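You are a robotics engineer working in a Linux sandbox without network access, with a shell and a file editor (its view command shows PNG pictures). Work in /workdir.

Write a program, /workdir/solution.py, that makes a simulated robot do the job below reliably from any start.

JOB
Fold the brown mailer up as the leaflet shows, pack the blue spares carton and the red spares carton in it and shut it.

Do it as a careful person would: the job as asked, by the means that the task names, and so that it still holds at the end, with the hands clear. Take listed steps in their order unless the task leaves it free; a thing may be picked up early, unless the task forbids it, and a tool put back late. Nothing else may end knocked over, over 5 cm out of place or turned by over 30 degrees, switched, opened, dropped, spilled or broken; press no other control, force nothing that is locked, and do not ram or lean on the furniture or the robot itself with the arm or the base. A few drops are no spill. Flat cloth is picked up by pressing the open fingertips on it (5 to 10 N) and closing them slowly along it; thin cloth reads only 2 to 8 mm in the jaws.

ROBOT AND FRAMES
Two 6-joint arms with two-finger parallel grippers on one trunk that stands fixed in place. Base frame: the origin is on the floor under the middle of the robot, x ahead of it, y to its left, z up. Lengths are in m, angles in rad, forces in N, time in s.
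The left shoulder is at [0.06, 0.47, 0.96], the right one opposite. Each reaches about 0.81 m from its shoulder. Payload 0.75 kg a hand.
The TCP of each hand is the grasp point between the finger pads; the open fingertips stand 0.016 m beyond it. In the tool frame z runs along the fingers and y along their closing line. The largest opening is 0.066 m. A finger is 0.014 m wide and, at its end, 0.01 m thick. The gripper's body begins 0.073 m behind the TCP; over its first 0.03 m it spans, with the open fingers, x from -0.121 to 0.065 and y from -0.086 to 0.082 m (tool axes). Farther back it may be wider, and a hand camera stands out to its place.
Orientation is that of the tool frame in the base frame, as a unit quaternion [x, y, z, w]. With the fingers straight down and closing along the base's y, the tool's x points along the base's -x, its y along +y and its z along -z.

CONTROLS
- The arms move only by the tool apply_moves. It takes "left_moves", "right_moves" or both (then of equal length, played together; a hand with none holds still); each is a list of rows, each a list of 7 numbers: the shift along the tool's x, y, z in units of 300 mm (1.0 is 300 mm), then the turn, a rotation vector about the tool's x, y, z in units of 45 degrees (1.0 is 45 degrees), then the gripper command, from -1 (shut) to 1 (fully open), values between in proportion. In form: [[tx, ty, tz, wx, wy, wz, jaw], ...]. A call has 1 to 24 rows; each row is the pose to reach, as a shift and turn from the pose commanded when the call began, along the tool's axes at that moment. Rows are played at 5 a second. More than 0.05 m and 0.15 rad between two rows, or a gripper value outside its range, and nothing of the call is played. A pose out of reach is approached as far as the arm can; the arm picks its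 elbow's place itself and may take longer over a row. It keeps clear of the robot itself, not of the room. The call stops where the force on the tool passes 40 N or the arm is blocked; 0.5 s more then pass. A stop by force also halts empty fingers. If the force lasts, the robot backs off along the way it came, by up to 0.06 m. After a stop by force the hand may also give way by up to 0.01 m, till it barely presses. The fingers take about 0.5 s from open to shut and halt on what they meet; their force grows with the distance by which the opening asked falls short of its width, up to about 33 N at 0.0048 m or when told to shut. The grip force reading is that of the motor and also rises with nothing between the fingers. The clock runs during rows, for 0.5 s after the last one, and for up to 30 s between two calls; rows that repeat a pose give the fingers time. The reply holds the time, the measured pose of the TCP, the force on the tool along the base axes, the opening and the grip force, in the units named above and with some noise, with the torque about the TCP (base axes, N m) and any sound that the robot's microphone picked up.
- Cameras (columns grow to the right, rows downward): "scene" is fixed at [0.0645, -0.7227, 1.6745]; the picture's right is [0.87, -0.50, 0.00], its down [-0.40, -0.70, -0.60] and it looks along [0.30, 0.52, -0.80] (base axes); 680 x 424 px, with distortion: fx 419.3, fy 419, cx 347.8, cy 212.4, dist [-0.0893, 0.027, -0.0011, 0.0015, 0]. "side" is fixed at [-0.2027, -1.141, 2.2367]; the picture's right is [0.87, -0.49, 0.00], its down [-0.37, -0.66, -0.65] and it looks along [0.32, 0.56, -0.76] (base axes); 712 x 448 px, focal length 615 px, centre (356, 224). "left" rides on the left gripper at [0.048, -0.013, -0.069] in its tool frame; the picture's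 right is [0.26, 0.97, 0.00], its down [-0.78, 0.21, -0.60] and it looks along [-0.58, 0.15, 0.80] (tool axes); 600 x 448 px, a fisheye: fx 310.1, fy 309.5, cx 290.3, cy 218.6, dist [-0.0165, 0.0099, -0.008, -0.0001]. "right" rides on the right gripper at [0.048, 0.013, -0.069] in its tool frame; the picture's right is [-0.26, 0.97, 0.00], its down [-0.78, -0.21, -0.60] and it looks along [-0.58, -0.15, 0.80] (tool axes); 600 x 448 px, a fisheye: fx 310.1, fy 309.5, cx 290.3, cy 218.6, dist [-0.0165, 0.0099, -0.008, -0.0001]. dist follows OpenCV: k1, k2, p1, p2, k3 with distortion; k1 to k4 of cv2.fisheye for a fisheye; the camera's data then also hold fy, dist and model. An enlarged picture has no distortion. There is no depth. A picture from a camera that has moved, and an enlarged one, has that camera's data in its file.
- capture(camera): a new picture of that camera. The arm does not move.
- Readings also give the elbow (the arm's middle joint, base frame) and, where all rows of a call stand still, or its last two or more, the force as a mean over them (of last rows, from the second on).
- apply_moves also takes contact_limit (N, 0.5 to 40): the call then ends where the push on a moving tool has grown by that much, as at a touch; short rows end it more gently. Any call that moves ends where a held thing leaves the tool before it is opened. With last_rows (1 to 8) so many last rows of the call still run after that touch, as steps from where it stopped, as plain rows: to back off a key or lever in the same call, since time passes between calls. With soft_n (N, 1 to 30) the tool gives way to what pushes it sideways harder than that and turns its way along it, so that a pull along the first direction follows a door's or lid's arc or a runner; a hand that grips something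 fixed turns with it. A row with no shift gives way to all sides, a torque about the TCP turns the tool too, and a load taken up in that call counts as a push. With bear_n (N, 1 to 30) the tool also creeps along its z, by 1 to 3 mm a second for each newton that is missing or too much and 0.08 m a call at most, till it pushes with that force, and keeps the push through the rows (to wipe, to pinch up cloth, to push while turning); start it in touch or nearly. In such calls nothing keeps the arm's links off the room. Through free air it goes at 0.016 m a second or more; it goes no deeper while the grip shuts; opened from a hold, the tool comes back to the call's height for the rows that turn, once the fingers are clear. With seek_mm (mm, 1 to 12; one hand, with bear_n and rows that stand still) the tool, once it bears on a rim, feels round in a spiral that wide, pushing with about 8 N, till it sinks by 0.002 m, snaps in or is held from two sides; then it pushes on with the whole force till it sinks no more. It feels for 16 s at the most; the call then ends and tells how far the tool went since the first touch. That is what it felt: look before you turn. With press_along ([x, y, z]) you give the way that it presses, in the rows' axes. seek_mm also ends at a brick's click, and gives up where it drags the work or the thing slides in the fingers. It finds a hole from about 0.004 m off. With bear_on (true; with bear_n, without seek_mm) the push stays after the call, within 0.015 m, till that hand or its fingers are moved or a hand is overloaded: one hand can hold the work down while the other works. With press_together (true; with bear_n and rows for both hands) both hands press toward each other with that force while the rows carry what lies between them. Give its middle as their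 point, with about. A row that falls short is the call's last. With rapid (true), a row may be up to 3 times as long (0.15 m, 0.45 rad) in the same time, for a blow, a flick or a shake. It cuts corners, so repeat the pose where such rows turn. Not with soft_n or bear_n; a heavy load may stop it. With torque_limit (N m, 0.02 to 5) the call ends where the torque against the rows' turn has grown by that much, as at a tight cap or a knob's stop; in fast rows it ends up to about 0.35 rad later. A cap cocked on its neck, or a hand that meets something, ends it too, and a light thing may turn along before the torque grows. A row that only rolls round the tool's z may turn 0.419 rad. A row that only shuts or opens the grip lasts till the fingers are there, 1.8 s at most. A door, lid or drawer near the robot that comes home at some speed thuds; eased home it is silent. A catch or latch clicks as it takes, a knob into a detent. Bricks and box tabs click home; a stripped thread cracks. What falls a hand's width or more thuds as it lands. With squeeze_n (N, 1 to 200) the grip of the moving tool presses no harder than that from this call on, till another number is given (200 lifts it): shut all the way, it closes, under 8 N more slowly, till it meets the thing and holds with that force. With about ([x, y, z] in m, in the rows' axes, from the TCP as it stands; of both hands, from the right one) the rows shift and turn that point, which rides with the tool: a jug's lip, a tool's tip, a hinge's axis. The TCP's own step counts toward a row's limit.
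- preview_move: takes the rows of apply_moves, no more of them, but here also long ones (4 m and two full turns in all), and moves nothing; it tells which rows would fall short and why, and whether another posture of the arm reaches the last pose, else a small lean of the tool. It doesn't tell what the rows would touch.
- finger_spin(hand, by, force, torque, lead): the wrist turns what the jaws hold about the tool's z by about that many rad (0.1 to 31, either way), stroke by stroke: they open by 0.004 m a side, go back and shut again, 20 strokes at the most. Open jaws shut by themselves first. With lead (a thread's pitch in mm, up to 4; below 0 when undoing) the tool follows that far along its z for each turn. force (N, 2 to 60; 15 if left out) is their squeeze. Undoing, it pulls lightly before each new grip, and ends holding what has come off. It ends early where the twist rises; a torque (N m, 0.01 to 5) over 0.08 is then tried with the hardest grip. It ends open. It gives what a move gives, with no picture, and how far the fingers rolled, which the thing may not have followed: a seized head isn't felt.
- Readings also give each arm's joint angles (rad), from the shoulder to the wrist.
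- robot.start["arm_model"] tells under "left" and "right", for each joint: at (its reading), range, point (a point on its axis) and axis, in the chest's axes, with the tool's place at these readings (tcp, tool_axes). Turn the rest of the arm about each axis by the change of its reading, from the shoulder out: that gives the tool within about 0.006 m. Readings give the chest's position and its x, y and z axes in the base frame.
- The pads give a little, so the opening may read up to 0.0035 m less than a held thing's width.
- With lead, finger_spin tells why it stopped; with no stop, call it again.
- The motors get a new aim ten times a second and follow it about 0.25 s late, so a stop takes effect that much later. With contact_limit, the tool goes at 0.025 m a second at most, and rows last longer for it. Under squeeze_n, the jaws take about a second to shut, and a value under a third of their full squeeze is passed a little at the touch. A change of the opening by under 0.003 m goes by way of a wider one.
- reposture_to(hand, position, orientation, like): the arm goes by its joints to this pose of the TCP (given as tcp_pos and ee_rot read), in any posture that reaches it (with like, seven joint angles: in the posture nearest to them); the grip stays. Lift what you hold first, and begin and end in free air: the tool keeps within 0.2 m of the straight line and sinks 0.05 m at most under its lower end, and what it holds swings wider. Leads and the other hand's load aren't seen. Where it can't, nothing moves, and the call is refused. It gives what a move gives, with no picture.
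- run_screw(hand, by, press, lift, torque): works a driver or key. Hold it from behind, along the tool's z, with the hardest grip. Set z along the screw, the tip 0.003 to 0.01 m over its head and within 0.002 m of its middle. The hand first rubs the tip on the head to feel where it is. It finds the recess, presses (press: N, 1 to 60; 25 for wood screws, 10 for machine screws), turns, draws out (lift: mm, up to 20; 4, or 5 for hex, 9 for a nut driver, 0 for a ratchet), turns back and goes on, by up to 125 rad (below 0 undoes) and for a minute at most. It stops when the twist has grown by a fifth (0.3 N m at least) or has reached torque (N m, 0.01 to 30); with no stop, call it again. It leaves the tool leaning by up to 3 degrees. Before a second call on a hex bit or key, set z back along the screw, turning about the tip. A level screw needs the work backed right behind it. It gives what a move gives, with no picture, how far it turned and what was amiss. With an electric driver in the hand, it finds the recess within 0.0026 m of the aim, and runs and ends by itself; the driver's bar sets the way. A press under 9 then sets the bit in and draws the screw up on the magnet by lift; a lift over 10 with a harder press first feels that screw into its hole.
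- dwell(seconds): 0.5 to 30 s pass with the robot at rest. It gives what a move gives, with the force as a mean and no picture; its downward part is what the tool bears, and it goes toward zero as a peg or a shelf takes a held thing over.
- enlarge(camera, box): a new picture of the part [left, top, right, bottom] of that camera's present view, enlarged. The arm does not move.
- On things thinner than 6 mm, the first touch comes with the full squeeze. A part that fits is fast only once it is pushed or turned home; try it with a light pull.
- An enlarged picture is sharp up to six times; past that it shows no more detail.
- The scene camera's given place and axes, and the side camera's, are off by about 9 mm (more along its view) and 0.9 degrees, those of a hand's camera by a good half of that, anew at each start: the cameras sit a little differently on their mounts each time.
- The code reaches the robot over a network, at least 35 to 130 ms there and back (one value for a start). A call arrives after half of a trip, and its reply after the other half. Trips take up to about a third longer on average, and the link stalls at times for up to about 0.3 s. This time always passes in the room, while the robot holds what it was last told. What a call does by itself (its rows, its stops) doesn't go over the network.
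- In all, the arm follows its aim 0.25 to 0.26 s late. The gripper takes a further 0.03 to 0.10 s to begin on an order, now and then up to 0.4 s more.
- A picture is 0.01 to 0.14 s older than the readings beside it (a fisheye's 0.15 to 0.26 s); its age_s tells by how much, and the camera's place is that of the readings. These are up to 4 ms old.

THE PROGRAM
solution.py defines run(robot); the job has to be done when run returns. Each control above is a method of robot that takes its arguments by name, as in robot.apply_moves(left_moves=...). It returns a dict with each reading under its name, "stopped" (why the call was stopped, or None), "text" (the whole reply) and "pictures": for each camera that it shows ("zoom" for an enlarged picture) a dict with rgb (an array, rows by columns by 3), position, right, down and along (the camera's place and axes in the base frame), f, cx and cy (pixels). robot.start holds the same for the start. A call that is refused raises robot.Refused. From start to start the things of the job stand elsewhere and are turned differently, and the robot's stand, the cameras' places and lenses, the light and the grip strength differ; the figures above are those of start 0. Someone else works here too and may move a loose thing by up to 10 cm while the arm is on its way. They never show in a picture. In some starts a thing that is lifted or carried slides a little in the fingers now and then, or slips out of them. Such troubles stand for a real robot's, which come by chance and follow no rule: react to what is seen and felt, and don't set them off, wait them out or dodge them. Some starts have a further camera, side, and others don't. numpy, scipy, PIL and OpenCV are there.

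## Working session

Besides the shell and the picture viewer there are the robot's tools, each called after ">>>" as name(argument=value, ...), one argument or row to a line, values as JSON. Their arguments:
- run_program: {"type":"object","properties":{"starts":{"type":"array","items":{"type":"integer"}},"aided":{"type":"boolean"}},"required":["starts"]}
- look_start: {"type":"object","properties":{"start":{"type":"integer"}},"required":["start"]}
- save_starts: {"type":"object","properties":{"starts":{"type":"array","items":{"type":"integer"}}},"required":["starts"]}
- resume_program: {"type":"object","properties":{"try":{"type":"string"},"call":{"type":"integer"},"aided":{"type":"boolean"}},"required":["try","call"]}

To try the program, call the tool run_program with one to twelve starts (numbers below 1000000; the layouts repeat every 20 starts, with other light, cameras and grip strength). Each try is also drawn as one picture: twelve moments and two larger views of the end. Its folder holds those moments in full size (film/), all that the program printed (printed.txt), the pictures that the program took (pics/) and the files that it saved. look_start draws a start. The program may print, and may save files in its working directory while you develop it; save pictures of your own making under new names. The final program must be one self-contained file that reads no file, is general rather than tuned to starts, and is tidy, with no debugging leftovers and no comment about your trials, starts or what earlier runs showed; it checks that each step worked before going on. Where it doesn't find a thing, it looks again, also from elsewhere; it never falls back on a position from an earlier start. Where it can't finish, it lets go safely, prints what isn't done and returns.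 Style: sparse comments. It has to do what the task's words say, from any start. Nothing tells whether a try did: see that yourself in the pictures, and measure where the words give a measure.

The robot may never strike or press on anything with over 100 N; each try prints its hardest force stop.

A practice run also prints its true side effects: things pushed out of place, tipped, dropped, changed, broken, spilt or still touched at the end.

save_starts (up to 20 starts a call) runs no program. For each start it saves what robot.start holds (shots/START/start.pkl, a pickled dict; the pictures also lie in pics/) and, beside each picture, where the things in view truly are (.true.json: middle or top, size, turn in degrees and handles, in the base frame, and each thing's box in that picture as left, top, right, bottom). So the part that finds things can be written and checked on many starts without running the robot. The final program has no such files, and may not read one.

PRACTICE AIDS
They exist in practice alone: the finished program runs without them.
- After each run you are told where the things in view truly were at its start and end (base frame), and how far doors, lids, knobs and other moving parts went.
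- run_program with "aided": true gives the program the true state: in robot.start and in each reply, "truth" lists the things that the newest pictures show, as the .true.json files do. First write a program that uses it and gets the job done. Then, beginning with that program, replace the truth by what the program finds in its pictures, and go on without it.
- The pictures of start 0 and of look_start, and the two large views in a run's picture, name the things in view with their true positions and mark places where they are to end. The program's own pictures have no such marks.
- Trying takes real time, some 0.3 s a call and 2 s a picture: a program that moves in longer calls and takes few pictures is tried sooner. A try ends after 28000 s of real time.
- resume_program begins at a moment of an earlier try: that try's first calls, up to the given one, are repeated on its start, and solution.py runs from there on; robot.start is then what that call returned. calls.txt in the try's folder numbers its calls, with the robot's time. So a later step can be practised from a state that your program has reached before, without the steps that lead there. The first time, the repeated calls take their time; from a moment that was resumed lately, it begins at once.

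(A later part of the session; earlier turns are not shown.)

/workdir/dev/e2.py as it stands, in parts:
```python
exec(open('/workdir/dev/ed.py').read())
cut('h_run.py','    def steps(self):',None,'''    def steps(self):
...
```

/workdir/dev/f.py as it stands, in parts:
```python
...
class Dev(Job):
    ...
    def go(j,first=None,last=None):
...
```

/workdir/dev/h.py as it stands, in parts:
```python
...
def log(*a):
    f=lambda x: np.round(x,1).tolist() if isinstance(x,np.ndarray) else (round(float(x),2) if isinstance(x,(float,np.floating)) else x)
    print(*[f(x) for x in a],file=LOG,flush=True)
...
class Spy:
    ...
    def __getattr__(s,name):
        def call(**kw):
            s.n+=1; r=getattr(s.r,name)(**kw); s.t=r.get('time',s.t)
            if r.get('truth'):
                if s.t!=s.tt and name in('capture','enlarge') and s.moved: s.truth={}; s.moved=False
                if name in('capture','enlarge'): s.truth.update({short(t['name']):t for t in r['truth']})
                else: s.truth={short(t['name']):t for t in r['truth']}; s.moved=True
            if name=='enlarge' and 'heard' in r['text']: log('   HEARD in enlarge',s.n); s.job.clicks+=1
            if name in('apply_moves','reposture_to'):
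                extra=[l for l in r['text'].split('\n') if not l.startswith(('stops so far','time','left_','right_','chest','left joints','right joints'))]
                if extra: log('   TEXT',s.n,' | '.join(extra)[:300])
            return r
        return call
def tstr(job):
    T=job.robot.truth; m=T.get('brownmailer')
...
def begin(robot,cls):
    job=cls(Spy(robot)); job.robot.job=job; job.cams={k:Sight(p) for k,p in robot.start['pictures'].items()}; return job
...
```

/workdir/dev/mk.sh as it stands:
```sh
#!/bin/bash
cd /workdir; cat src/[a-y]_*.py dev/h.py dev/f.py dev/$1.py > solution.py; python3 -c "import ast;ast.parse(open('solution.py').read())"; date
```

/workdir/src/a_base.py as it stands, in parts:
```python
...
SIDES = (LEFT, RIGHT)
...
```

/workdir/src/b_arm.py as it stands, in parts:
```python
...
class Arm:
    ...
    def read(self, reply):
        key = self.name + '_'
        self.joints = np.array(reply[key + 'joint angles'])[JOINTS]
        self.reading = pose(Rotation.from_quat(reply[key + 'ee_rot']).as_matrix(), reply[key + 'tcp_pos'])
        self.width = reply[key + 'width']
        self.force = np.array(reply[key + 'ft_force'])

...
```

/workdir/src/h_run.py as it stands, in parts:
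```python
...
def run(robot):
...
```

```bash
cd /workdir; cat dev/f.py dev/all.py; cat src/d_sight.py
```

```text
INV={v:k for k,v in KEYS.items()}
TRUE={}
def cstr(j):
    o=''
    for c in CARTONS:
        t=j.robot.truth.get(c+'sparescarton')
        if t: o+=' %s[%.0f %.0f %.0f %.0f t%s]'%(c[0],*np.array(t['centre'])*1000,t['yaw'],t.get('tilt'))
    return o
class Dev(Job):
    k=0; fakes={}
    def trace(j,side,tag,pic=False):
        if DRY: return
        if pic:
            j.k+=1; mine=tag in('slid','grasp','carry')
            watch(j,'w%03d'%j.k,at=j.where(side) if mine else None,size=.3 if mine else .45)
        sa(j,side,tag+(cstr(j) if pic and mine else ''))
    def observe(j,*sides,unsure={}):
        if DRY:
            j.sights=[]
            for n,(a,b) in unsure.items(): j.angles[n]=j.fake(n)
            return True
        j.k+=1; watch(j,'w%03d'%j.k,size=.5); before=(dict(j.angles),j.place); t=_time.process_time()
        ok=super().observe(*sides,unsure=unsure); name='o%03d'%j.k; T=j.robot.truth
        for s,x in zip(sides,j.sights): cv2.imwrite(name+NAME[s][0]+'.png',x.lens['rgb'][:,:,::-1])
        pickle.dump(([(x.lens,x.pose) for x in j.sights],before[0],before[1],j.table,T,unsure,set(j.locked)),open(name+'.pkl','wb'))
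        m=T.get('brownmailer'); err=' err %.0f %.0f %.0f'%(*((np.array(m['centre'][:2])-j.place[:2])*1000),np.degrees(wrap(np.radians(m['yaw']+90)-j.place[2])))+(' TILT%s'%m['tilt'] if m['tilt'] else '') if m else ''
        show=[n for n in KEYS.values() if n not in j.locked or abs(T.get(INV[n],{'now':j.angles[n]})['now']-j.angles[n])>5]
        log('##',name,j.robot.n,'OK' if ok else 'BAD','%.2f'%j.share,'at',(j.place*[1000,1000,57.3]).round().astype(int).tolist(),'moved',(apart(before[1],j.place)*[1000,1000,57.3]).round().astype(int).tolist(),err,' '.join('%s=%d%s'%(INV[n],round(a),'(%d)'%T[INV[n]]['now'] if INV[n] in T and abs(T[INV[n]]['now']-a)>3.5 else '') for n,a in sorted([(n,j.angles.get(n,0)) for n in show],key=lambda x:INV[x[0]]) if abs(a)>2.5 or abs(T.get(INV[n],{'now':0})['now'])>3.5))
        return ok
    def note_carton(j,colour,sights):
        if DRY:
            if colour not in j.packed: j.cartons.setdefault(colour,TRUE[colour])
            return True
        ok=super().note_carton(colour,sights); t=j.robot.truth.get(colour+'sparescarton'); j.k+=1
        if len(sights)==1: cv2.imwrite('c%03d.png'%j.k,sights[0].lens['rgb'][:,:,::-1])
        pickle.dump(([(x.lens,x.pose) for x in sights],colour,j.place,j.table,dict(j.angles),t),open('c%03d.pkl'%j.k,'wb'))
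        log('   c%03d'%j.k,colour,ok,*((('in' if colour in j.packed else ''),({**j.cartons,**j.packed}[colour]*[1000,1000,57.3]).round(),)if ok else()),'true',t and (np.array(t['centre'])*1000,t['yaw'],t.get('tilt')))
        return ok
    def go(j,first=None,last=None):
        steps=[s for _,s in j.steps()]; names=[s.__name__ for s in steps]
        for s in steps[names.index(first) if first else 0:names.index(last)+1 if last else None]:
            if s.__name__ not in(first,'get_ready'): save(j,s.__name__)
            log('==',s.__name__)
            try: s()
            except Failed as e:
                log('FAILED',str(e),'t',j.robot.t); print('FAILED',s.__name__,e)
                with suppress(Failed): j.stand_clear()
                return False
        log('DONE t',j.robot.t,'calls',j.robot.n); return True
for _n in('drag','shift','slide_to','stow','find_carton','lift_lid','lift_front','fold_front','fold_back','fold_ear','right_wall','lift_side','roll_side','pinch_side','fold_wing','tuck_in','shut_lid','push_front'):
    def _w(n):
        f=getattr(Job,n)
        def g(j,*a): log(' >',n,*[(x*1000 if x.ndim==1 else 'f%d/l%d'%(np.degrees(np.arctan2(-x[1,0],-x[0,0])),np.degrees(np.arcsin(-x[2,0])))) if isinstance(x,np.ndarray) else x for x in a]); return f(j,*a)
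        return g
    setattr(Dev,_n,_w(_n))
def dev(robot,run,name):
    j=load(robot,Dev,run,name); j.sights=[]
    for k,v in dict(locked=set(),cartons={},packed={},hold=None).items(): j.__dict__.setdefault(k,v)
    return j

_above=Arm.above
def _ab(a,tip,h):
    log('   detour',a.name,tip[:3,3]*1000); return _above(a,tip,h)
Arm.above=_ab
def run(robot):
    j=begin(robot,Dev); j.go()
# ---------------------------------------------------------------- pictures

class Sight:
    """A picture with its camera's pose and the colour measures used on it."""

    def __init__(self, picture):
        self.lens = picture
        self.focal = picture['f']
        axes = Rotation.from_matrix(np.column_stack([picture[k] for k in ('right', 'down', 'along')])).as_matrix()
        self.pose = self.given = pose(axes, picture['position'])
        rgb = cv2.GaussianBlur(picture['rgb'].astype(np.float32), (0, 0), 0.7)
        low, high = rgb.min(2), rgb.max(2)
        pale = (high - low < 0.22 * high) & (high > 70) & (high < 250)
        if pale.sum() > 500:
            white = np.median(rgb[pale & (low >= np.median(low[pale]))], 0)
            rgb = np.minimum(rgb / white, 255 / white.max()) * white.mean()
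        self.rgb = rgb
        self.light = rgb.mean(2)
        self.brown = rgb[..., 0] - rgb[..., 2]
        self.shade = -np.log(self.light + 10)
        self.card, self.bare = self.kinds()
        dark = ((self.light < 0.36 * np.percentile(self.light, 90)) & (self.brown < 18)).astype(np.uint8)
        self.blocked = cv2.dilate(cv2.morphologyEx(dark, cv2.MORPH_OPEN, np.ones((9, 9))), np.ones((9, 9)))

    def pixels(self, points, camera=None):
        q = carry(inverse(self.pose if camera is None else camera), points)
        lens = self.lens
        depth = np.maximum(q[..., 2], 1e-6)
        x, y = q[..., 0] / depth, q[..., 1] / depth
        if lens.get('model') == 'fisheye':
            r = np.hypot(q[..., 0], q[..., 1]) + 1e-12
            t = np.minimum(np.arctan2(r, q[..., 2]), 1.4)
            bent = t * np.polyval([*lens['dist'][::-1], 1], t * t)
            x, y = q[..., 0] * bent / r, q[..., 1] * bent / r
        elif lens.get('dist') is not None:
            k1, k2, p1, p2, k3 = lens['dist']
            r2 = np.minimum(x * x + y * y, 2.0)
            gain = np.polyval([k3, k2, k1, 1], r2)
            x, y = x * gain + 2 * p1 * x * y + p2 * (r2 + 2 * x * x), y * gain + p1 * (r2 + 2 * y * y) + 2 * p2 * x * y
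        return np.stack([lens['f'] * x + lens['cx'], lens.get('fy', lens['f']) * y + lens['cy']], -1)

    @staticmethod
    def at(image, pixels, beyond=np.nan):
        return map_coordinates(image, [pixels[..., 1], pixels[..., 0]], order=1, cval=beyond, output=np.float32)

    def kinds(self):
        """Masks of what looks like card and what looks like the bare table."""
        red, green, blue = np.moveaxis(self.rgb, 2, 0)
        tint = self.brown / (self.light + 10)
        card = (tint > 0.2) & (tint < 0.85) & (red - green < 0.62 * self.brown) & (red > green)
        table = (self.rgb.max(2) - self.rgb.min(2) < 0.14 * self.light) & (self.light > 0.45 * np.percentile(self.light, 90))
        return card.astype(np.float32), table.astype(np.float32)

    def hue(self, colour):
        """How surely each pixel has a carton's colour."""
        red, green, blue = np.moveaxis(self.rgb, 2, 0)
        if colour == 'blue':
            return np.clip(((blue - red) / (np.minimum(blue, 110) + 15) - 0.12) / 0.22, 0, 1) * (blue - green > 0.15 * (blue - red))
        return np.clip(((red - green) / (np.minimum(red, 150) + 15) - 0.14) / 0.22, 0, 1) * (green - blue < 0.25 * (red - green))

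    def edges(self, poses, reach, camera=None, panels=None):
        """Seeks the card's edges within `reach` pixels of where they should be."""
        camera = self.pose if camera is None else camera
        seen = PATTERN.visible_edges(poses, camera[:3, 3], self.focal, panels)
        keep = self.at(self.blocked, self.pixels(seen[3], camera), 1) < 0.01
        index, faces, on_card, P, out, along = (a[keep] for a in seen)
        spot = self.pixels(P, camera)
        along = unit(self.pixels(P + along * 0.0005, camera) - spot + 1e-9)
        normal = along[:, ::-1] * [-1, 1]
        normal *= np.sign((normal * (self.pixels(P + out * 0.0005, camera) - spot)).sum(1))[:, None]
        steps = np.arange(-reach - 1.5, reach + 1.6, 0.5)
        line = spot[:, None] + normal[:, None] * steps[:, None]
        profile = np.zeros(line.shape[:2])
        for image, chosen, wide in ((self.brown, ~on_card, 1), (self.shade, on_card, 2)):
            profile[chosen] = np.mean([self.at(image, line[chosen] + along[chosen, None] * k) for k in (-wide, 0, wide)], 0)
        on_card = on_card[:, None]
        fall = (profile[:, :-6] - profile[:, 6:]) / np.where(on_card, 1.3, np.abs(profile[:, :-6]) + 25)
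        slope = profile[:, 1:-5] - profile[:, 5:-1]
        clear = self.at(self.blocked, line[:, 3:-3], 1) < 0.01
        slope, fall = np.nan_to_num(slope) * clear, np.nan_to_num(fall) * clear
        best = np.clip((slope * (1 - 0.4 * (steps[3:-3] / reach) ** 2)).argmax(1), 1, slope.shape[1] - 2)
        n = np.arange(len(best))
        a, b, c = slope[n, best - 1], slope[n, best], slope[n, best + 1]
        shift = steps[best + 3] + 0.5 * np.clip(0.5 * (a - c) / np.minimum(a - 2 * b + c, -1e-6), -1, 1)
        return dict(index=index, faces=faces, found=spot + normal * shift[:, None], normal=normal, shift=shift,
                    clear=fall[n, best] > np.where(on_card[:, 0], 0.12, 0.22), bare=self.at(self.bare, spot - 6 * normal, 0))

    def misfit(self, edges, poses, camera=None):
        spots = self.pixels(PATTERN.edge_places(poses, edges['index'], edges['faces']), camera)
        return ((spots - edges['found']) * edges['normal']).sum(1)[edges['clear']]


def refine(sights, build, spread, reaches, panels=None):
    """Fits parameters, each 0 +- its spread, to the card's edges; build gives the panels' and cameras' poses."""
    x, spread = np.zeros(len(spread)), np.asarray(spread, float)
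    for reach in reaches:
        poses, cameras = build(x * spread)
        edges = [s.edges(poses, reach, c, panels) for s, c in zip(sights, cameras)]

        def misfit(y):
            poses, cameras = build(y * spread)
            return np.concatenate([s.misfit(e, poses, c) for s, e, c in zip(sights, edges, cameras)])

        r = misfit(x)
        J = np.column_stack([(misfit(x + d * 0.01) - r) * 100 for d in np.eye(len(x))])
        step = np.zeros(len(x))
        for scale in np.geomspace(reach / 2, max(0.6, reach / 8), 5):
            weight = 0.5 / (1 + ((r + J @ step) / scale) ** 2) / max(1.0, reach / 6)
            information = J.T @ (J * weight[:, None]) + np.eye(len(x))
            step = -np.linalg.solve(information, J.T @ (weight * r) + x)
        x = x + step
    return x * spread, information / np.outer(spread, spread)


def agreement(sight, poses, camera=None, panels=None):
    """How many of the edge points that should show lie on an edge, and how many should show."""
    edges = sight.edges(poses, 3, camera, panels)
    return int((edges['clear'] & (np.abs(edges['shift']) < 1.8)).sum()), len(edges['index'])


def evidence(sights, poses, panels=None):
    """Grows with the edges found where these poses put them, and falls with those that are missing."""
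    found = [sight.edges(poses, 3, None, panels) for sight in sights]
    return sum((e['clear'] * (1 - (e['shift'] / 4.5) ** 2) - 0.4 - e['bare']).sum() for e in found)


def seek_blank(sight, table, yaws):
    """The flat blank's rough (x, y, yaw) as this picture alone has it."""
    cell = 0.004
    xs, ys = np.arange(-0.15, 1.05, cell), np.arange(-0.7, 0.8, cell)
    grid = np.stack([*np.meshgrid(xs, ys), np.full((len(ys), len(xs)), table)], -1)
    card, bare = (sight.at(mask, sight.pixels(grid), 0) for mask in (sight.card, sight.bare))
    span = np.arange(-75, 76) * cell
    patch = np.stack([*np.meshgrid(span, span), np.zeros((151, 151))], -1)
    best = (-np.inf, None)
    for yaw in yaws:
        inside = (PATTERN.panel_at(patch @ turn([0, 0, yaw])) >= 0).astype(np.float32)
        ring = cv2.dilate(inside, np.ones((11, 11))) - inside
        score = (cv2.matchTemplate(card, 0.5 * inside - 0.3 * ring, cv2.TM_CCORR)
                 + cv2.matchTemplate(bare, ring - inside, cv2.TM_CCORR))
        _, top, _, (i, j) = cv2.minMaxLoc(score)
        if top > best[0]:
            best = (top, np.array([xs[i + 75], ys[j + 75], yaw]))
    return best[1]


def camera_over_blank(sight, place, table):
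    """The camera's pose in the flat blank's frame and how sure that is, or None."""
    base = flat_pose(*place, table)
    poses = PATTERN.fold(base, {})
    six, information = refine([sight], lambda six: (poses, [sight.pose @ nudge(six)]),
                              [0.02] * 3 + [0.08] * 3, (24, 20, 16, 12, 8, 5, 3, 3))
    camera = sight.pose @ nudge(six)
    good, count = agreement(sight, poses, camera)
    if good < 110 or good < 0.55 * count:
        return None
    return inverse(base) @ camera, information


def carton_points(colour, place, floor, count=5):
    """A grid of points on a carton's top, and then on its bottom."""
    across = np.linspace(-0.5, 0.5, count)
    shares = np.array([(u, v, z) for z in (1, 0) for v in across for u in across])
    return carry(flat_pose(*place, floor), shares * CARTONS[colour] / 1000)


def fit_carton(sight, colour, floor, middle, mailer):
    """Fits the carton's coloured faces near a place; gives how well they match, and its (x, y, yaw)."""
    eye, top = sight.pose[:3, 3], floor + CARTONS[colour][2] / 1000
    span = np.arange(-70, 71) / 1000
    patch = np.stack([*np.meshgrid(middle[0] + span, middle[1] + span), np.full((141, 141), top)], -1)
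    pixels = sight.pixels(patch)
    seen = sight.at(sight.hue(colour), pixels, 0)
    hidden = PATTERN.first_hit(mailer, eye, patch.reshape(-1, 3))[1].reshape(141, 141) < 1
    known = (seen > 0.5) | ((sight.at(sight.blocked, pixels, 1) < 0.01) & ~hidden)

    light = sight.at(sight.light, pixels, 0)
    printed = np.abs(light / (cv2.GaussianBlur(light, (0, 0), 2.5) + 1) - 1) * known * (seen < 0.3)

    def drawn(place, text=False):
        corners = carton_points(colour, place, floor, 2) - eye
        spots = ((eye + corners * (top - eye[2]) / corners[:, 2:])[:, :2] - middle) * 1000 + 70
        face = lambda shares: spots[0] + np.array(shares) @ (spots[1:3] - spots[0])
        image = np.zeros((141, 141), np.uint8)
        for polygon, value in [(face(BLACK_TEXT), 255)] if text else [(spots, 255), (face(WHITE_BAND), 0), (face(LETTERING), 100)]:
            cv2.fillConvexPoly(image, cv2.convexHull(np.round(polygon * 16).astype(np.int32)), value, cv2.LINE_AA, 4)
        return image.astype(np.float32) / 255

    def match(place):
        whole = drawn(place)
        shown = whole * known
        return np.minimum(shown, seen).sum() / max(np.maximum(shown, seen).sum(), 0.6 * whole.sum(), 1)

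    centre = lambda image: np.array([image.sum(0) @ span, image.sum(1) @ span]) / (image.sum() + 1e-6)
    found = []
    for yaws in np.radians(np.arange(0, 360, 12)).reshape(6, -1):
        place = max((np.r_[middle + centre(seen) - centre(drawn([*middle, yaw])), yaw] for yaw in yaws), key=match)
        best = match(place)
        for size in (4, 4, 2, 2, 1, 1, 0.5):
            for step in np.vstack([np.eye(3), -np.eye(3)]) * [0.001, 0.001, 0.03] * size:
                share = match(place + step)
                if share > best:
                    best, place = share, place + step
        found.append((best + min(np.average(printed, weights=drawn(place, True) + 1e-9), 0.12), best, *place))
    return max(found)[1], np.array(max(found)[2:])


def seek_carton(sight, colour, floor, mailer):
    """The best fit of a carton anywhere on the table."""
    xs, ys = np.arange(0.18, 0.82, 0.004), np.arange(-0.36, 0.42, 0.004)
    grid = np.stack([*np.meshgrid(xs, ys), np.full((len(ys), len(xs)), floor + 0.012)], -1)
    seen = sight.at(sight.hue(colour), sight.pixels(grid), 0)
    blob = cv2.GaussianBlur(seen, (0, 0), 4) - 1.5 * cv2.GaussianBlur(seen, (0, 0), 11)
    found = [(0.0, None)]
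    for _ in range(3):
        _, most, _, (i, j) = cv2.minMaxLoc(blob)
        if most > 0.1:
            found.append(fit_carton(sight, colour, floor, grid[j, i, :2], mailer))
            cv2.circle(blob, (i, j), 12, 0, -1)
    return max(found, key=lambda fit: fit[0])


class Shape:
    """The mailer's place on the table and its creases' angles."""

    def __init__(self, place, table, angles, locked=()):
        self.place, self.table, self.angles, self.locked = np.array(place, float), table, dict(angles), locked

    def poses(self, shift=(0, 0, 0), angles=()):
        return PATTERN.fold(flat_pose(*(self.place + shift), self.table), {**self.angles, **dict(angles)})

    def settle(self, sights, spreads, reaches, panels=None):
        """Fits the place, and the creases named in spreads."""
        def bent(x):
            return {name: self.angles[name] + more for name, more in zip(spreads, x[3:])}

        x, _ = refine(sights, lambda x: (self.poses(x[:3], bent(x)), [None] * len(sights)),
                      [0.01, 0.01, 0.08, *spreads.values()], reaches, panels)
        self.place, self.angles = self.place + x[:3], {**self.angles, **bent(x)}

    def scan(self, sights, name, low, high):
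        """Tries a crease at all angles in a range."""
        family = PATTERN.family(name)
        reach = np.ptp(PATTERN.points[np.isin(PATTERN.owners, family)] @ [*PATTERN.panels[family[0]][2], 0])
        tried = np.arange(low, high, max(0.17 / reach, 1.3))
        scores = [evidence(sights, self.poses(angles={name: angle}), family) for angle in tried]
        self.angles[name] = float(tried[np.argmax(scores - 2 * ((tried - tried.mean()) / (high - low)) ** 2)])

    def rough_places(self, sights):
        """The places nearby where the mailer, folded as it is, would cover the most card."""
        skin = PATTERN.skin(PATTERN.fold(np.eye(4), self.angles), 0.016)
        shifts = np.mgrid[-0.17:0.171:0.01, -0.17:0.171:0.01, 0:1].reshape(3, -1).T
        found = []
        for yaw in self.place[2] + np.radians(np.arange(-36, 37, 4)):
            points = carry(flat_pose(*self.place[:2], yaw, self.table), skin) + shifts[:, None]
            score = sum(s.at(s.card - 2 * s.bare, s.pixels(points), 0).sum(1) for s in sights)
            found.append((score.max(), *(self.place[:2] + shifts[score.argmax(), :2]), yaw))
        return [np.array(place[1:]) for place in sorted(found, reverse=True)[:3]]

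    def fit(self, sights, unsure):
        """Fits all that is bent; unsure gives ranges for creases that may have gone far. Gives the share of edges found."""
        loose = {k for name in unsure for k in PATTERN.family(name)}
        firm = sorted(set(range(len(PATTERN.names))) - loose)
        self.settle(sights, {}, (20, 12, 6), firm)
        for name, span in unsure.items():
            self.scan(sights, name, *span)
        self.settle(sights, {name: 5 for name in self.angles if name not in self.locked}, (12, 8, 5, 3))
        good, count = np.sum([agreement(sight, self.poses()) for sight in sights], 0)
        return good / max(count, 120)

    def follow(self, sights, unsure):
        """The shape that fits these pictures, and how well; sought farther off if the mailer has been moved."""
        shapes = [Shape(self.place, self.table, self.angles, self.locked)]
        shares = [shapes[0].fit(sights, unsure)]
        if shares[0] < 0.6:
            shapes += [Shape(place, self.table, self.angles, self.locked) for place in self.rough_places(sights)]
            shares += [shape.fit(sights, unsure) for shape in shapes[1:]]
        return shapes[np.argmax(shares)], max(shares)
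```

```bash
cd /workdir; for r in 080_start847 079_start820 070_start412 078_start304 074_start515 069_start302; do echo "=========== $r"; grep -n -B4 -A9 'passed its limit' runs/$r/log.txt | cut -c1-200 | head -42; done
```

```text
=========== 080_start847
40-   w027 stroke r [-85.0, -45.7, 53.0] e [-1.6, -2.7, -1.7] w 0.0 g 25.0 B=23 F=63  | box err 5 -5 0.3 tilt 0
41-## o028 104 OK 1.00 at [379, 128, 21] moved [1, 0, 1]  err 4 -5 -0 B=21 F=26 Lid=4(0)
42- > fold_front 146 8
43-   w028 touch r [-68.1, -70.1, 12.5] e [1.8, -3.4, -1.3] w 66.0 g 0.5 B=23 F=29  | box err 4 -5 -0.4 tilt 0
44:   TEXT 108 stopped in row 24 (left hand): the force on the tool passed its limit at 40 N (the readings are from after the stop); the commanded pose is now the measured one
45-   w029 STOPPED a move was cut short l [35.1, 0.0, 4.9] e [4.6, -0.3, -2.9] w 0.4 g 0.0 B=23 F=136 lFE=-4 rFE=-4  | box err 8 -4 -0.4 tilt 0
46-   detour right [398.4, 58.7, 773.9]
47-   detour left [411.5, 140.9, 745.3]
48-## o030 124 OK 0.55 at [388, 130, 22] moved [9, 2, 0]  err 6 -4 -1 TILT24 F=11(73) T=-3
49-## o031 128 BAD 0.44 at [388, 130, 22] moved [0, 0, 0]  err 2 -6 -1 B=-1(24) F=11(72) T=-3
50-## o032 131 OK 0.64 at [386, 129, 22] moved [-1, -1, 0]  err 4 -5 -1 B=22 F=-7(72) Lid=3
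51- > lift_front
52-   w032 touch r [-94.5, -63.5, 0.7] e [20.7, -20.5, 0.5] w 0.2 g 25.6 B=24 F=73  | box err 4 -5 -0.7 tilt 0
53-   w033 stroke r [-68.6, -53.9, 62.0] e [10.2, -10.9, -0.7] w 0.2 g 26.1 B=24 F=73  | box err 4 -5 -0.7 tilt 0
=========== 079_start820
26-   w018 slid b[540 -163 748 89 t0] r[566 -48 748 157 t0] r [16.7, -197.6, 3.0] e [-4.2, 4.5, -0.0] w 0.0 g 26.1   | box err 16 -3 0.2 tilt 0
27-## o019 73 OK 0.95 at [380, 129, 20] moved [-5, 4, 0]  err -3 3 1 B=23 Lid=3
28-## o020 77 OK 0.96 at [380, 129, 20] moved [0, 0, 0]  err -3 3 1 B=22 Lid=4
29- > lift_front
30:   TEXT 80 stopped in row 7 (left hand): the force on the tool passed its limit at 40 N (the readings are from after the stop); the commanded pose is now the measured one
31-   w021 STOPPED a move was cut short l [30.2, -2.5, 6.6] e [-1.4, -2.5, -1.2] w 0.0 g 0.0 B=22 Lid=3  | box err 0 3 0.5 tilt 0
32-   detour left [409.1, 137.0, 746.8]
33-   detour right [286.9, 44.0, 740.8]
34-## o022 96 BAD 0.46 at [380, 129, 20] moved [0, 0, 0]  err 14 10 1 TILT23 B=22 Lid=4
35-## o023 100 OK 0.55 at [395, 135, 21] moved [15, 6, 1]  err -1 4 -0 TILT23 Lid=4
36-   c024 blue True  [545.0, -174.0, 93.0] true (array([ 540., -163.,  748.]), 89.0, 0)
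37-   c025 red True  [570.0, -51.0, 157.0] true (array([566., -48., 748.]), 157.0, 0)
38- > drag [385.0, 125.0, 349.1]
39-   w026 slid b[540 -163 748 89 t0] r[566 -48 748 157 t0] r [-10.6, -190.2, 4.2] e [-0.0, 0.1, 0.3] w 0.0 g 23.7   | box err -11 -5 -1.0 tilt 0
40-## o027 109 OK 0.97 at [386, 127, 20] moved [1, 2, 0]  err -3 3 0 B=22 Lid=4
41-## o028 113 OK 0.98 at [387, 126, 20] moved [1, 0, 0]  err -4 4 -0 B=21 Lid=5
42- > lift_front
43-   w028 touch r [-116.5, -43.6, 0.2] e [1.4, -0.6, -0.3] w 0.0 g 25.5 B=22 Lid=3  | box err -3 3 -0.0 tilt 0
44:   TEXT 117 stopped in row 15 (left hand): the force on the tool passed its limit at 40 N (the readings are from after the stop); the commanded pose is now the measured one
45-   w029 STOPPED a move was cut short l [32.8, -0.4, 6.2] e [1.3, -0.9, -1.6] w 0.0 g 0.0 B=22 F=15 Lid=3  | box err 0 2 1.0 tilt 0
46-   detour right [309.8, 49.1, 778.0]
47-   detour left [417.5, 137.2, 746.4]
48-## o030 133 OK 0.80 at [392, 124, 21] moved [6, -2, 1]  err -3 3 0 B=22 Lid=3
49-## o031 137 OK 0.84 at [393, 124, 21] moved [1, 0, 0]  err -4 3 0 B=21 F=0(15) Lid=4
50- > lift_front
51-   w031 touch r [-115.0, -45.4, 0.4] e [3.0, -2.4, -0.1] w 0.1 g 22.3 B=22 F=15 Lid=3  | box err -3 3 0.1 tilt 0
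52-   w032 stroke r [-81.5, -51.3, 47.7] e [1.9, -8.3, -7.0] w 0.1 g 22.4 B=22 F=68 Lid=3  | box err -3 3 0.1 tilt 0
53-## o033 147 OK 0.97 at [393, 123, 21] moved [1, -1, 0]  err -3 4 -0 B=21 F=29 Lid=5
=========== 070_start412
42-   w027 stroke r [-83.1, -46.5, 53.3] e [0.3, -3.5, -1.4] w 0.0 g 15.3 
43-## o028 104 OK 0.98 at [381, 129, 383] moved [3, 0, 2]  B=23 F=25 Lid=3
44- > fold_front 146 8
45-   w028 touch r [-68.6, -69.1, 11.7] e [1.6, -2.4, -1.3] w 65.8 g 0.3 
46:   TEXT 108 stopped in row 5 (left hand): the force on the tool passed its limit at 40 N (the readings are from after the stop); the commanded pose is now the measured one
47-   w029 STOPPED a move was cut short l [33.3, -1.9, 5.7] e [4.4, -1.8, -2.2] w 0.4 g 0.0 
48-   detour right [346.6, 41.6, 760.9]
49-   detour left [412.4, 140.2, 746.7]
50-## o030 124 OK 0.98 at [390, 130, 383] moved [9, 1, 1]  B=23 F=27
51-   c031 blue True  [528.0, -111.0, 261.0] true None
52-   c032 red True  [600.0, -79.0, 130.0] true None
53- > drag [385.0, 125.0, 349.1]
54-   w033 slid r [-9.9, -186.8, 5.2] e [0.6, 0.1, 1.3] w 0.0 g 14.3 
55-## o034 133 OK 0.99 at [386, 126, 381] moved [1, 1, 1]  B=23 F=27
=========== 078_start304
31-## o021 81 OK 0.97 at [355, 133, 19] moved [0, 0, 0]  err 2 -2 -1 B=22 Lid=11 T=4
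32-   c022 blue True  [556.0, -68.0, 97.0] true (array([557., -70., 748.]), 98.0, 0)
33-   c023 red True  [529.0, -167.0, 297.0] true (array([ 529., -168.,  748.]), -59.0, 0)
34- > drag [385.0, 125.0, 349.1]
35:   TEXT 84 stopped in row 5 (right hand): the force on the tool passed its limit at 40 N (the readings are from after the stop); the commanded pose is now the measured one
36-   w024 STOPPED a move was cut short l [-76.6, 56.9, 5.2] e [0.0, 0.0, 0.0] w 0.0 g 20.9   | box err 17 -6 0.2 tilt 0
37-   detour right [430.9, -44.1, 746.6]
38-   detour left [264.5, 162.6, 746.5]
39-## o025 97 OK 0.98 at [368, 129, 20] moved [13, -4, 1]  err 2 -2 -1 B=20 Lid=11 T=7
40-   c026 blue True  [559.0, -66.0, 98.0] true (array([557., -70., 748.]), 98.0, 0)
41-   c027 red True  [529.0, -167.0, 297.0] true (array([ 529., -168.,  748.]), -59.0, 0)
42- > drag [385.0, 125.0, 349.1]
43-   w028 slid b[557 -70 748 98 t0] r[529 -168 748 -59 t0] r [13.9, -191.7, 5.2] e [-1.8, 1.8, 2.2] w 0.0 g 20.9   | box err 13 -4 0.4 tilt 0
44-## o029 106 OK 0.97 at [380, 127, 21] moved [-5, 2, 1]  err 2 -2 -0 B=20 Lid=10 T=5
=========== 074_start515
36-## o025 90 OK 0.98 at [357, 137, 379] moved [0, 0, 0]  err -7 4 -1 B=23 Lid=9
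37-   c026 blue True  [533.0, -108.0, 291.0] true (array([ 525., -104.,  748.]), -68.0, 0)
38-   c027 red True  [619.0, -95.0, 201.0] true (array([611., -93., 748.]), -158.0, 0)
39- > drag [385.0, 125.0, 349.1]
40:   TEXT 93 stopped in row 4 (right hand): the force on the tool passed its limit at 40 N (the readings are from after the stop); the commanded pose is now the measured one
41-   w028 STOPPED a move was cut short l [-82.5, 60.3, 4.1] e [0.0, 0.0, 0.0] w 0.0 g 25.5   | box err 1 0 0.4 tilt 0
42-   detour right [425.5, -40.3, 745.1]
43-   detour left [259.8, 167.6, 744.5]
44-## o029 106 OK 0.98 at [364, 133, 379] moved [6, -3, 1]  err -8 4 -0 B=21 Lid=9
45-   c030 blue True  [533.0, -108.0, 291.0] true (array([ 525., -104.,  748.]), -68.0, 0)
46-   c031 red True  [619.0, -96.0, 201.0] true (array([611., -93., 748.]), -158.0, 0)
47- > drag [385.0, 125.0, 349.1]
48-   w032 slid b[525 -104 748 -68 t0] r[611 -93 748 -158 t0] r [17.3, -195.3, 4.5] e [-3.2, 3.5, 1.5] w 0.0 g 26.3   | box err 7 -0 1.9 tilt 0
49-## o033 115 OK 0.98 at [379, 129, 381] moved [-6, 4, 1]  err -7 4 0 B=20 Lid=9
=========== 069_start302
28-## o017 72 OK 0.95 at [353, 137, 23] moved [0, 0, 0]  B=24 Lid=4
29-   c018 blue True  [499.0, -146.0, 27.0] true None
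30-   c019 red True  [583.0, -138.0, 98.0] true None
31- > drag [385.0, 125.0, 349.1]
32:   TEXT 75 stopped in row 4 (left hand): the force on the tool passed its limit at 40 N (the readings are from after the stop); the commanded pose is now the measured one
33-   w020 STOPPED a move was cut short l [9.2, 177.8, 4.0] e [0.0, 0.0, 0.0] w 0.2 g 0.0 
34-   detour left [290.7, 304.0, 743.8]
35-   detour right [431.7, -38.0, 743.5]
36-## o021 88 OK 0.97 at [362, 131, 23] moved [9, -6, 0]  B=23 Lid=4
37-   c022 blue True  [499.0, -146.0, 27.0] true None
38-   c023 red True  [584.0, -139.0, 101.0] true None
39- > drag [385.0, 125.0, 349.1]
40-   w024 slid r [6.4, -196.5, 3.5] e [-1.3, 1.9, 0.5] w 0.0 g 25.7 
41-## o025 97 OK 0.98 at [380, 129, 21] moved [-5, 4, 1]  B=22 Lid=3
```

```bash
cd /workdir; for d in runs/06[5-9]_* runs/07*_* runs/080_*; do [ -f $d/log.txt ] && awk -v d=$d '/^ > /{s=$0} /^== /{st=$2} /TILT/{match($0,/TILT[0-9]+/); t=substr($0,RSTART+4,RLENGTH-4); if (t+0>=3) print d, st, t}' $d/log.txt; done | uniq -c | head -60; grep -A60 'TEXT 108' runs/080_start847/log.txt | cut -c1-190 | sed -n 9,50p
```

```text
      5 runs/068_start205 shut 83
      2 runs/074_start514 turn_in_wing 8
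      1 runs/074_start514 turn_in_wing 9
      4 runs/078_start803 lock_right 76
      2 runs/079_start820 raise_front 23
      5 runs/079_start822 lock_left 81
      5 runs/079_start827 lock_right 80
     11 runs/080_start841 raise_front 25
      2 runs/080_start841 raise_front 26
      2 runs/080_start841 raise_front 25
      1 runs/080_start847 raise_front 24
      5 runs/080_start847 lock_right 76
   w032 touch r [-94.5, -63.5, 0.7] e [20.7, -20.5, 0.5] w 0.2 g 25.6 B=24 F=73  | box err 4 -5 -0.7 tilt 0
   w033 stroke r [-68.6, -53.9, 62.0] e [10.2, -10.9, -0.7] w 0.2 g 26.1 B=24 F=73  | box err 4 -5 -0.7 tilt 0
## o034 141 OK 0.96 at [386, 128, 22] moved [0, -1, 0]  err 4 -5 -1 B=22 F=69 Lid=3
== raise_back
## o035 147 OK 0.96 at [386, 129, 22] moved [0, 1, 0]  err 4 -6 -1 B=23 F=69
 > fold_back 155 6
   w036 fold back l [14.3, -8.0, 33.3] e [-0.7, -2.3, 9.4] w 0.0 g 23.5 B=145 F=69 lBE=-19 rBE=-19  | box err 4 -6 -0.7 tilt 0
## o037 156 OK 0.84 at [384, 128, 22] moved [-2, -1, 1]  err 4 -5 -0 B=85 F=69 lBE=-8 rBE=-7
== turn_in_ears
## o038 161 OK 0.83 at [384, 128, 22] moved [0, 0, 0]  err 4 -5 -0 B=85 F=69 lBE=-7 rBE=-7
   c039 blue True  [497.0, -170.0, 36.0] true (array([ 497., -170.,  748.]), 40.0, 0)
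   c040 red True  [560.0, -119.0, -2.0] true (array([ 559., -122.,  748.]), -5.0, 0)
 > shift [370.0, 60.0, 0.0]
## o041 169 OK 0.86 at [371, 63, 2] moved [1, 3, 2]  err 3 -6 -1 B=83 F=69 lBE=-7 rBE=-7
## o042 173 OK 0.88 at [371, 63, 2] moved [0, 0, 0]  err 3 -6 -1 B=83 F=69 lBE=-7 rBE=-7
 > fold_ear back 1 158 3
   w043 ear l [48.0, 67.6, 32.9] e [7.6, 7.4, 0.4] w 0.2 g 25.7 B=70 lBE=168 rBE=-6 rO=2  | box err 5 -6 -1.0 tilt 2
## o044 181 OK 0.89 at [373, 63, 1] moved [2, 0, -1]  err 3 -6 -0 B=73 F=69 lBE=97 rBE=-7
 > fold_ear front 1 158 3
   w045 ear l [-44.5, 58.8, 32.7] e [-4.9, -0.8, -0.5] w 0.1 g 24.1 B=73 F=60 lBE=98 lFE=159 rBE=-6  | box err 3 -5 -0.5 tilt 0
## o046 189 OK 0.85 at [373, 63, 1] moved [0, 0, 0]  err 3 -5 -0 B=73 F=58 lBE=97 lFE=91 rBE=-7
## o047 195 OK 0.93 at [373, 62, 2] moved [0, 0, 0]  err 3 -4 -1 B=74 F=58 lBE=99 lFE=92 rBE=-7
 > fold_ear back -1 158 3
   w048 ear r [50.9, -68.7, 31.8] e [10.5, -8.6, -0.7] w 0.2 g 25.9 B=71 lBE=98 lFE=92 rBE=162  | box err 8 -4 0.5 tilt 1
## o049 203 OK 0.92 at [378, 63, 3] moved [5, 1, 1]  err 3 -5 -1 B=72 F=58 T=-3 lBE=98 lFE=92 rBE=95
 > fold_ear front -1 158 3
   w050 ear r [-45.6, -55.7, 32.7] e [-6.0, 3.8, -0.5] w 0.0 g 25.4 B=72 F=60 lBE=98 lFE=92 rBE=94 rFE=163  | box err 3 -5 -0.9 tilt 0
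## o051 211 OK 0.84 at [378, 63, 3] moved [0, 0, 0]  err 3 -5 -1 B=72 F=59 T=-3 lBE=99 lFE=93 rBE=94 rFE=94
== square_ends
!!!! FAULT back wall half squared
   detour right [367.9, -138.0, 915.3]
   detour right [470.1, -67.7, 863.9]
   B 76 77.1
   detour right [470.1, -67.7, 863.9]
   detour right [367.8, -137.6, 915.3]
## o052 218 OK 0.82 at [378, 63, 3] moved [0, 0, 0]  err 3 -5 -1 B=85 F=59 T=-3 lBE=102(97) lFE=93 rBE=94 rFE=94
 > right_wall front -1
   w053 right r [-60.7, -84.6, 34.9] e [0.1, -3.0, -1.6] w 0.0 g 24.4 F=89 lBE=98 lFE=92 rBE=94 rFE=94  | box err 5 -5 0.2 tilt 2
## o054 226 OK 0.82 at [380, 63, 3] moved [2, 0, 1]  err 3 -5 -0 B=85 F=73 lBE=101(97) lFE=93 rBE=94 rFE=94
== lock_right
## o055 231 OK 0.83 at [380, 63, 3] moved [0, 0, 0]  err 3 -5 -0 B=85 F=73 T=-3 lBE=97 lFE=92 rBE=94 rFE=94
   c056 blue True  [497.0, -164.0, 41.0] true (array([ 497., -170.,  748.]), 40.0, 0)
```

```bash
cd /workdir; cp -r src src_ctx15a; cat dev/ed.py; python3 - <<'E'
exec(open('/workdir/dev/ed.py').read())
s=open('/workdir/dev/h.py').read()
s=s.replace("""                if extra: log('   TEXT',s.n,' | '.join(extra)[:300])
""","""                if extra: log('   TEXT',s.n,' | '.join(extra)[:300])
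                F=[np.array(r[k+'_ft_force']) for k in('left','right')]
                if max(map(np.linalg.norm,F))>24: log('      FORCE',s.n,*[x for k,f,d in zip('lr',F,SIDES) if np.linalg.norm(f)>24 for x in (k,np.linalg.norm(f),f,'asked',np.linalg.norm(s.job.arm[d].push))])
""")
open('/workdir/dev/h.py','w').write(s)
open('/workdir/dev/y8.py','w').write('''def run(robot):
    j=begin(robot,Dev); j.go(None,'raise_back')
''')
E
dev/mk.sh y8
```

```text
def sub(f,a,b,n=1):
    s=open('/workdir/src/'+f).read(); assert s.count(a)>=1,(f,a)
    if n==1: assert s.count(a)==1,(f,a,s.count(a))
    open('/workdir/src/'+f,'w').write(s.replace(a,b))
def cut(f,a,b,new):
    s=open('/workdir/src/'+f).read(); i=s.index(a); k=s.index(b,i) if b else len(s)
    open('/workdir/src/'+f,'w').write(s[:i]+new+s[k:])
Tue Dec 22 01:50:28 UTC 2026
```

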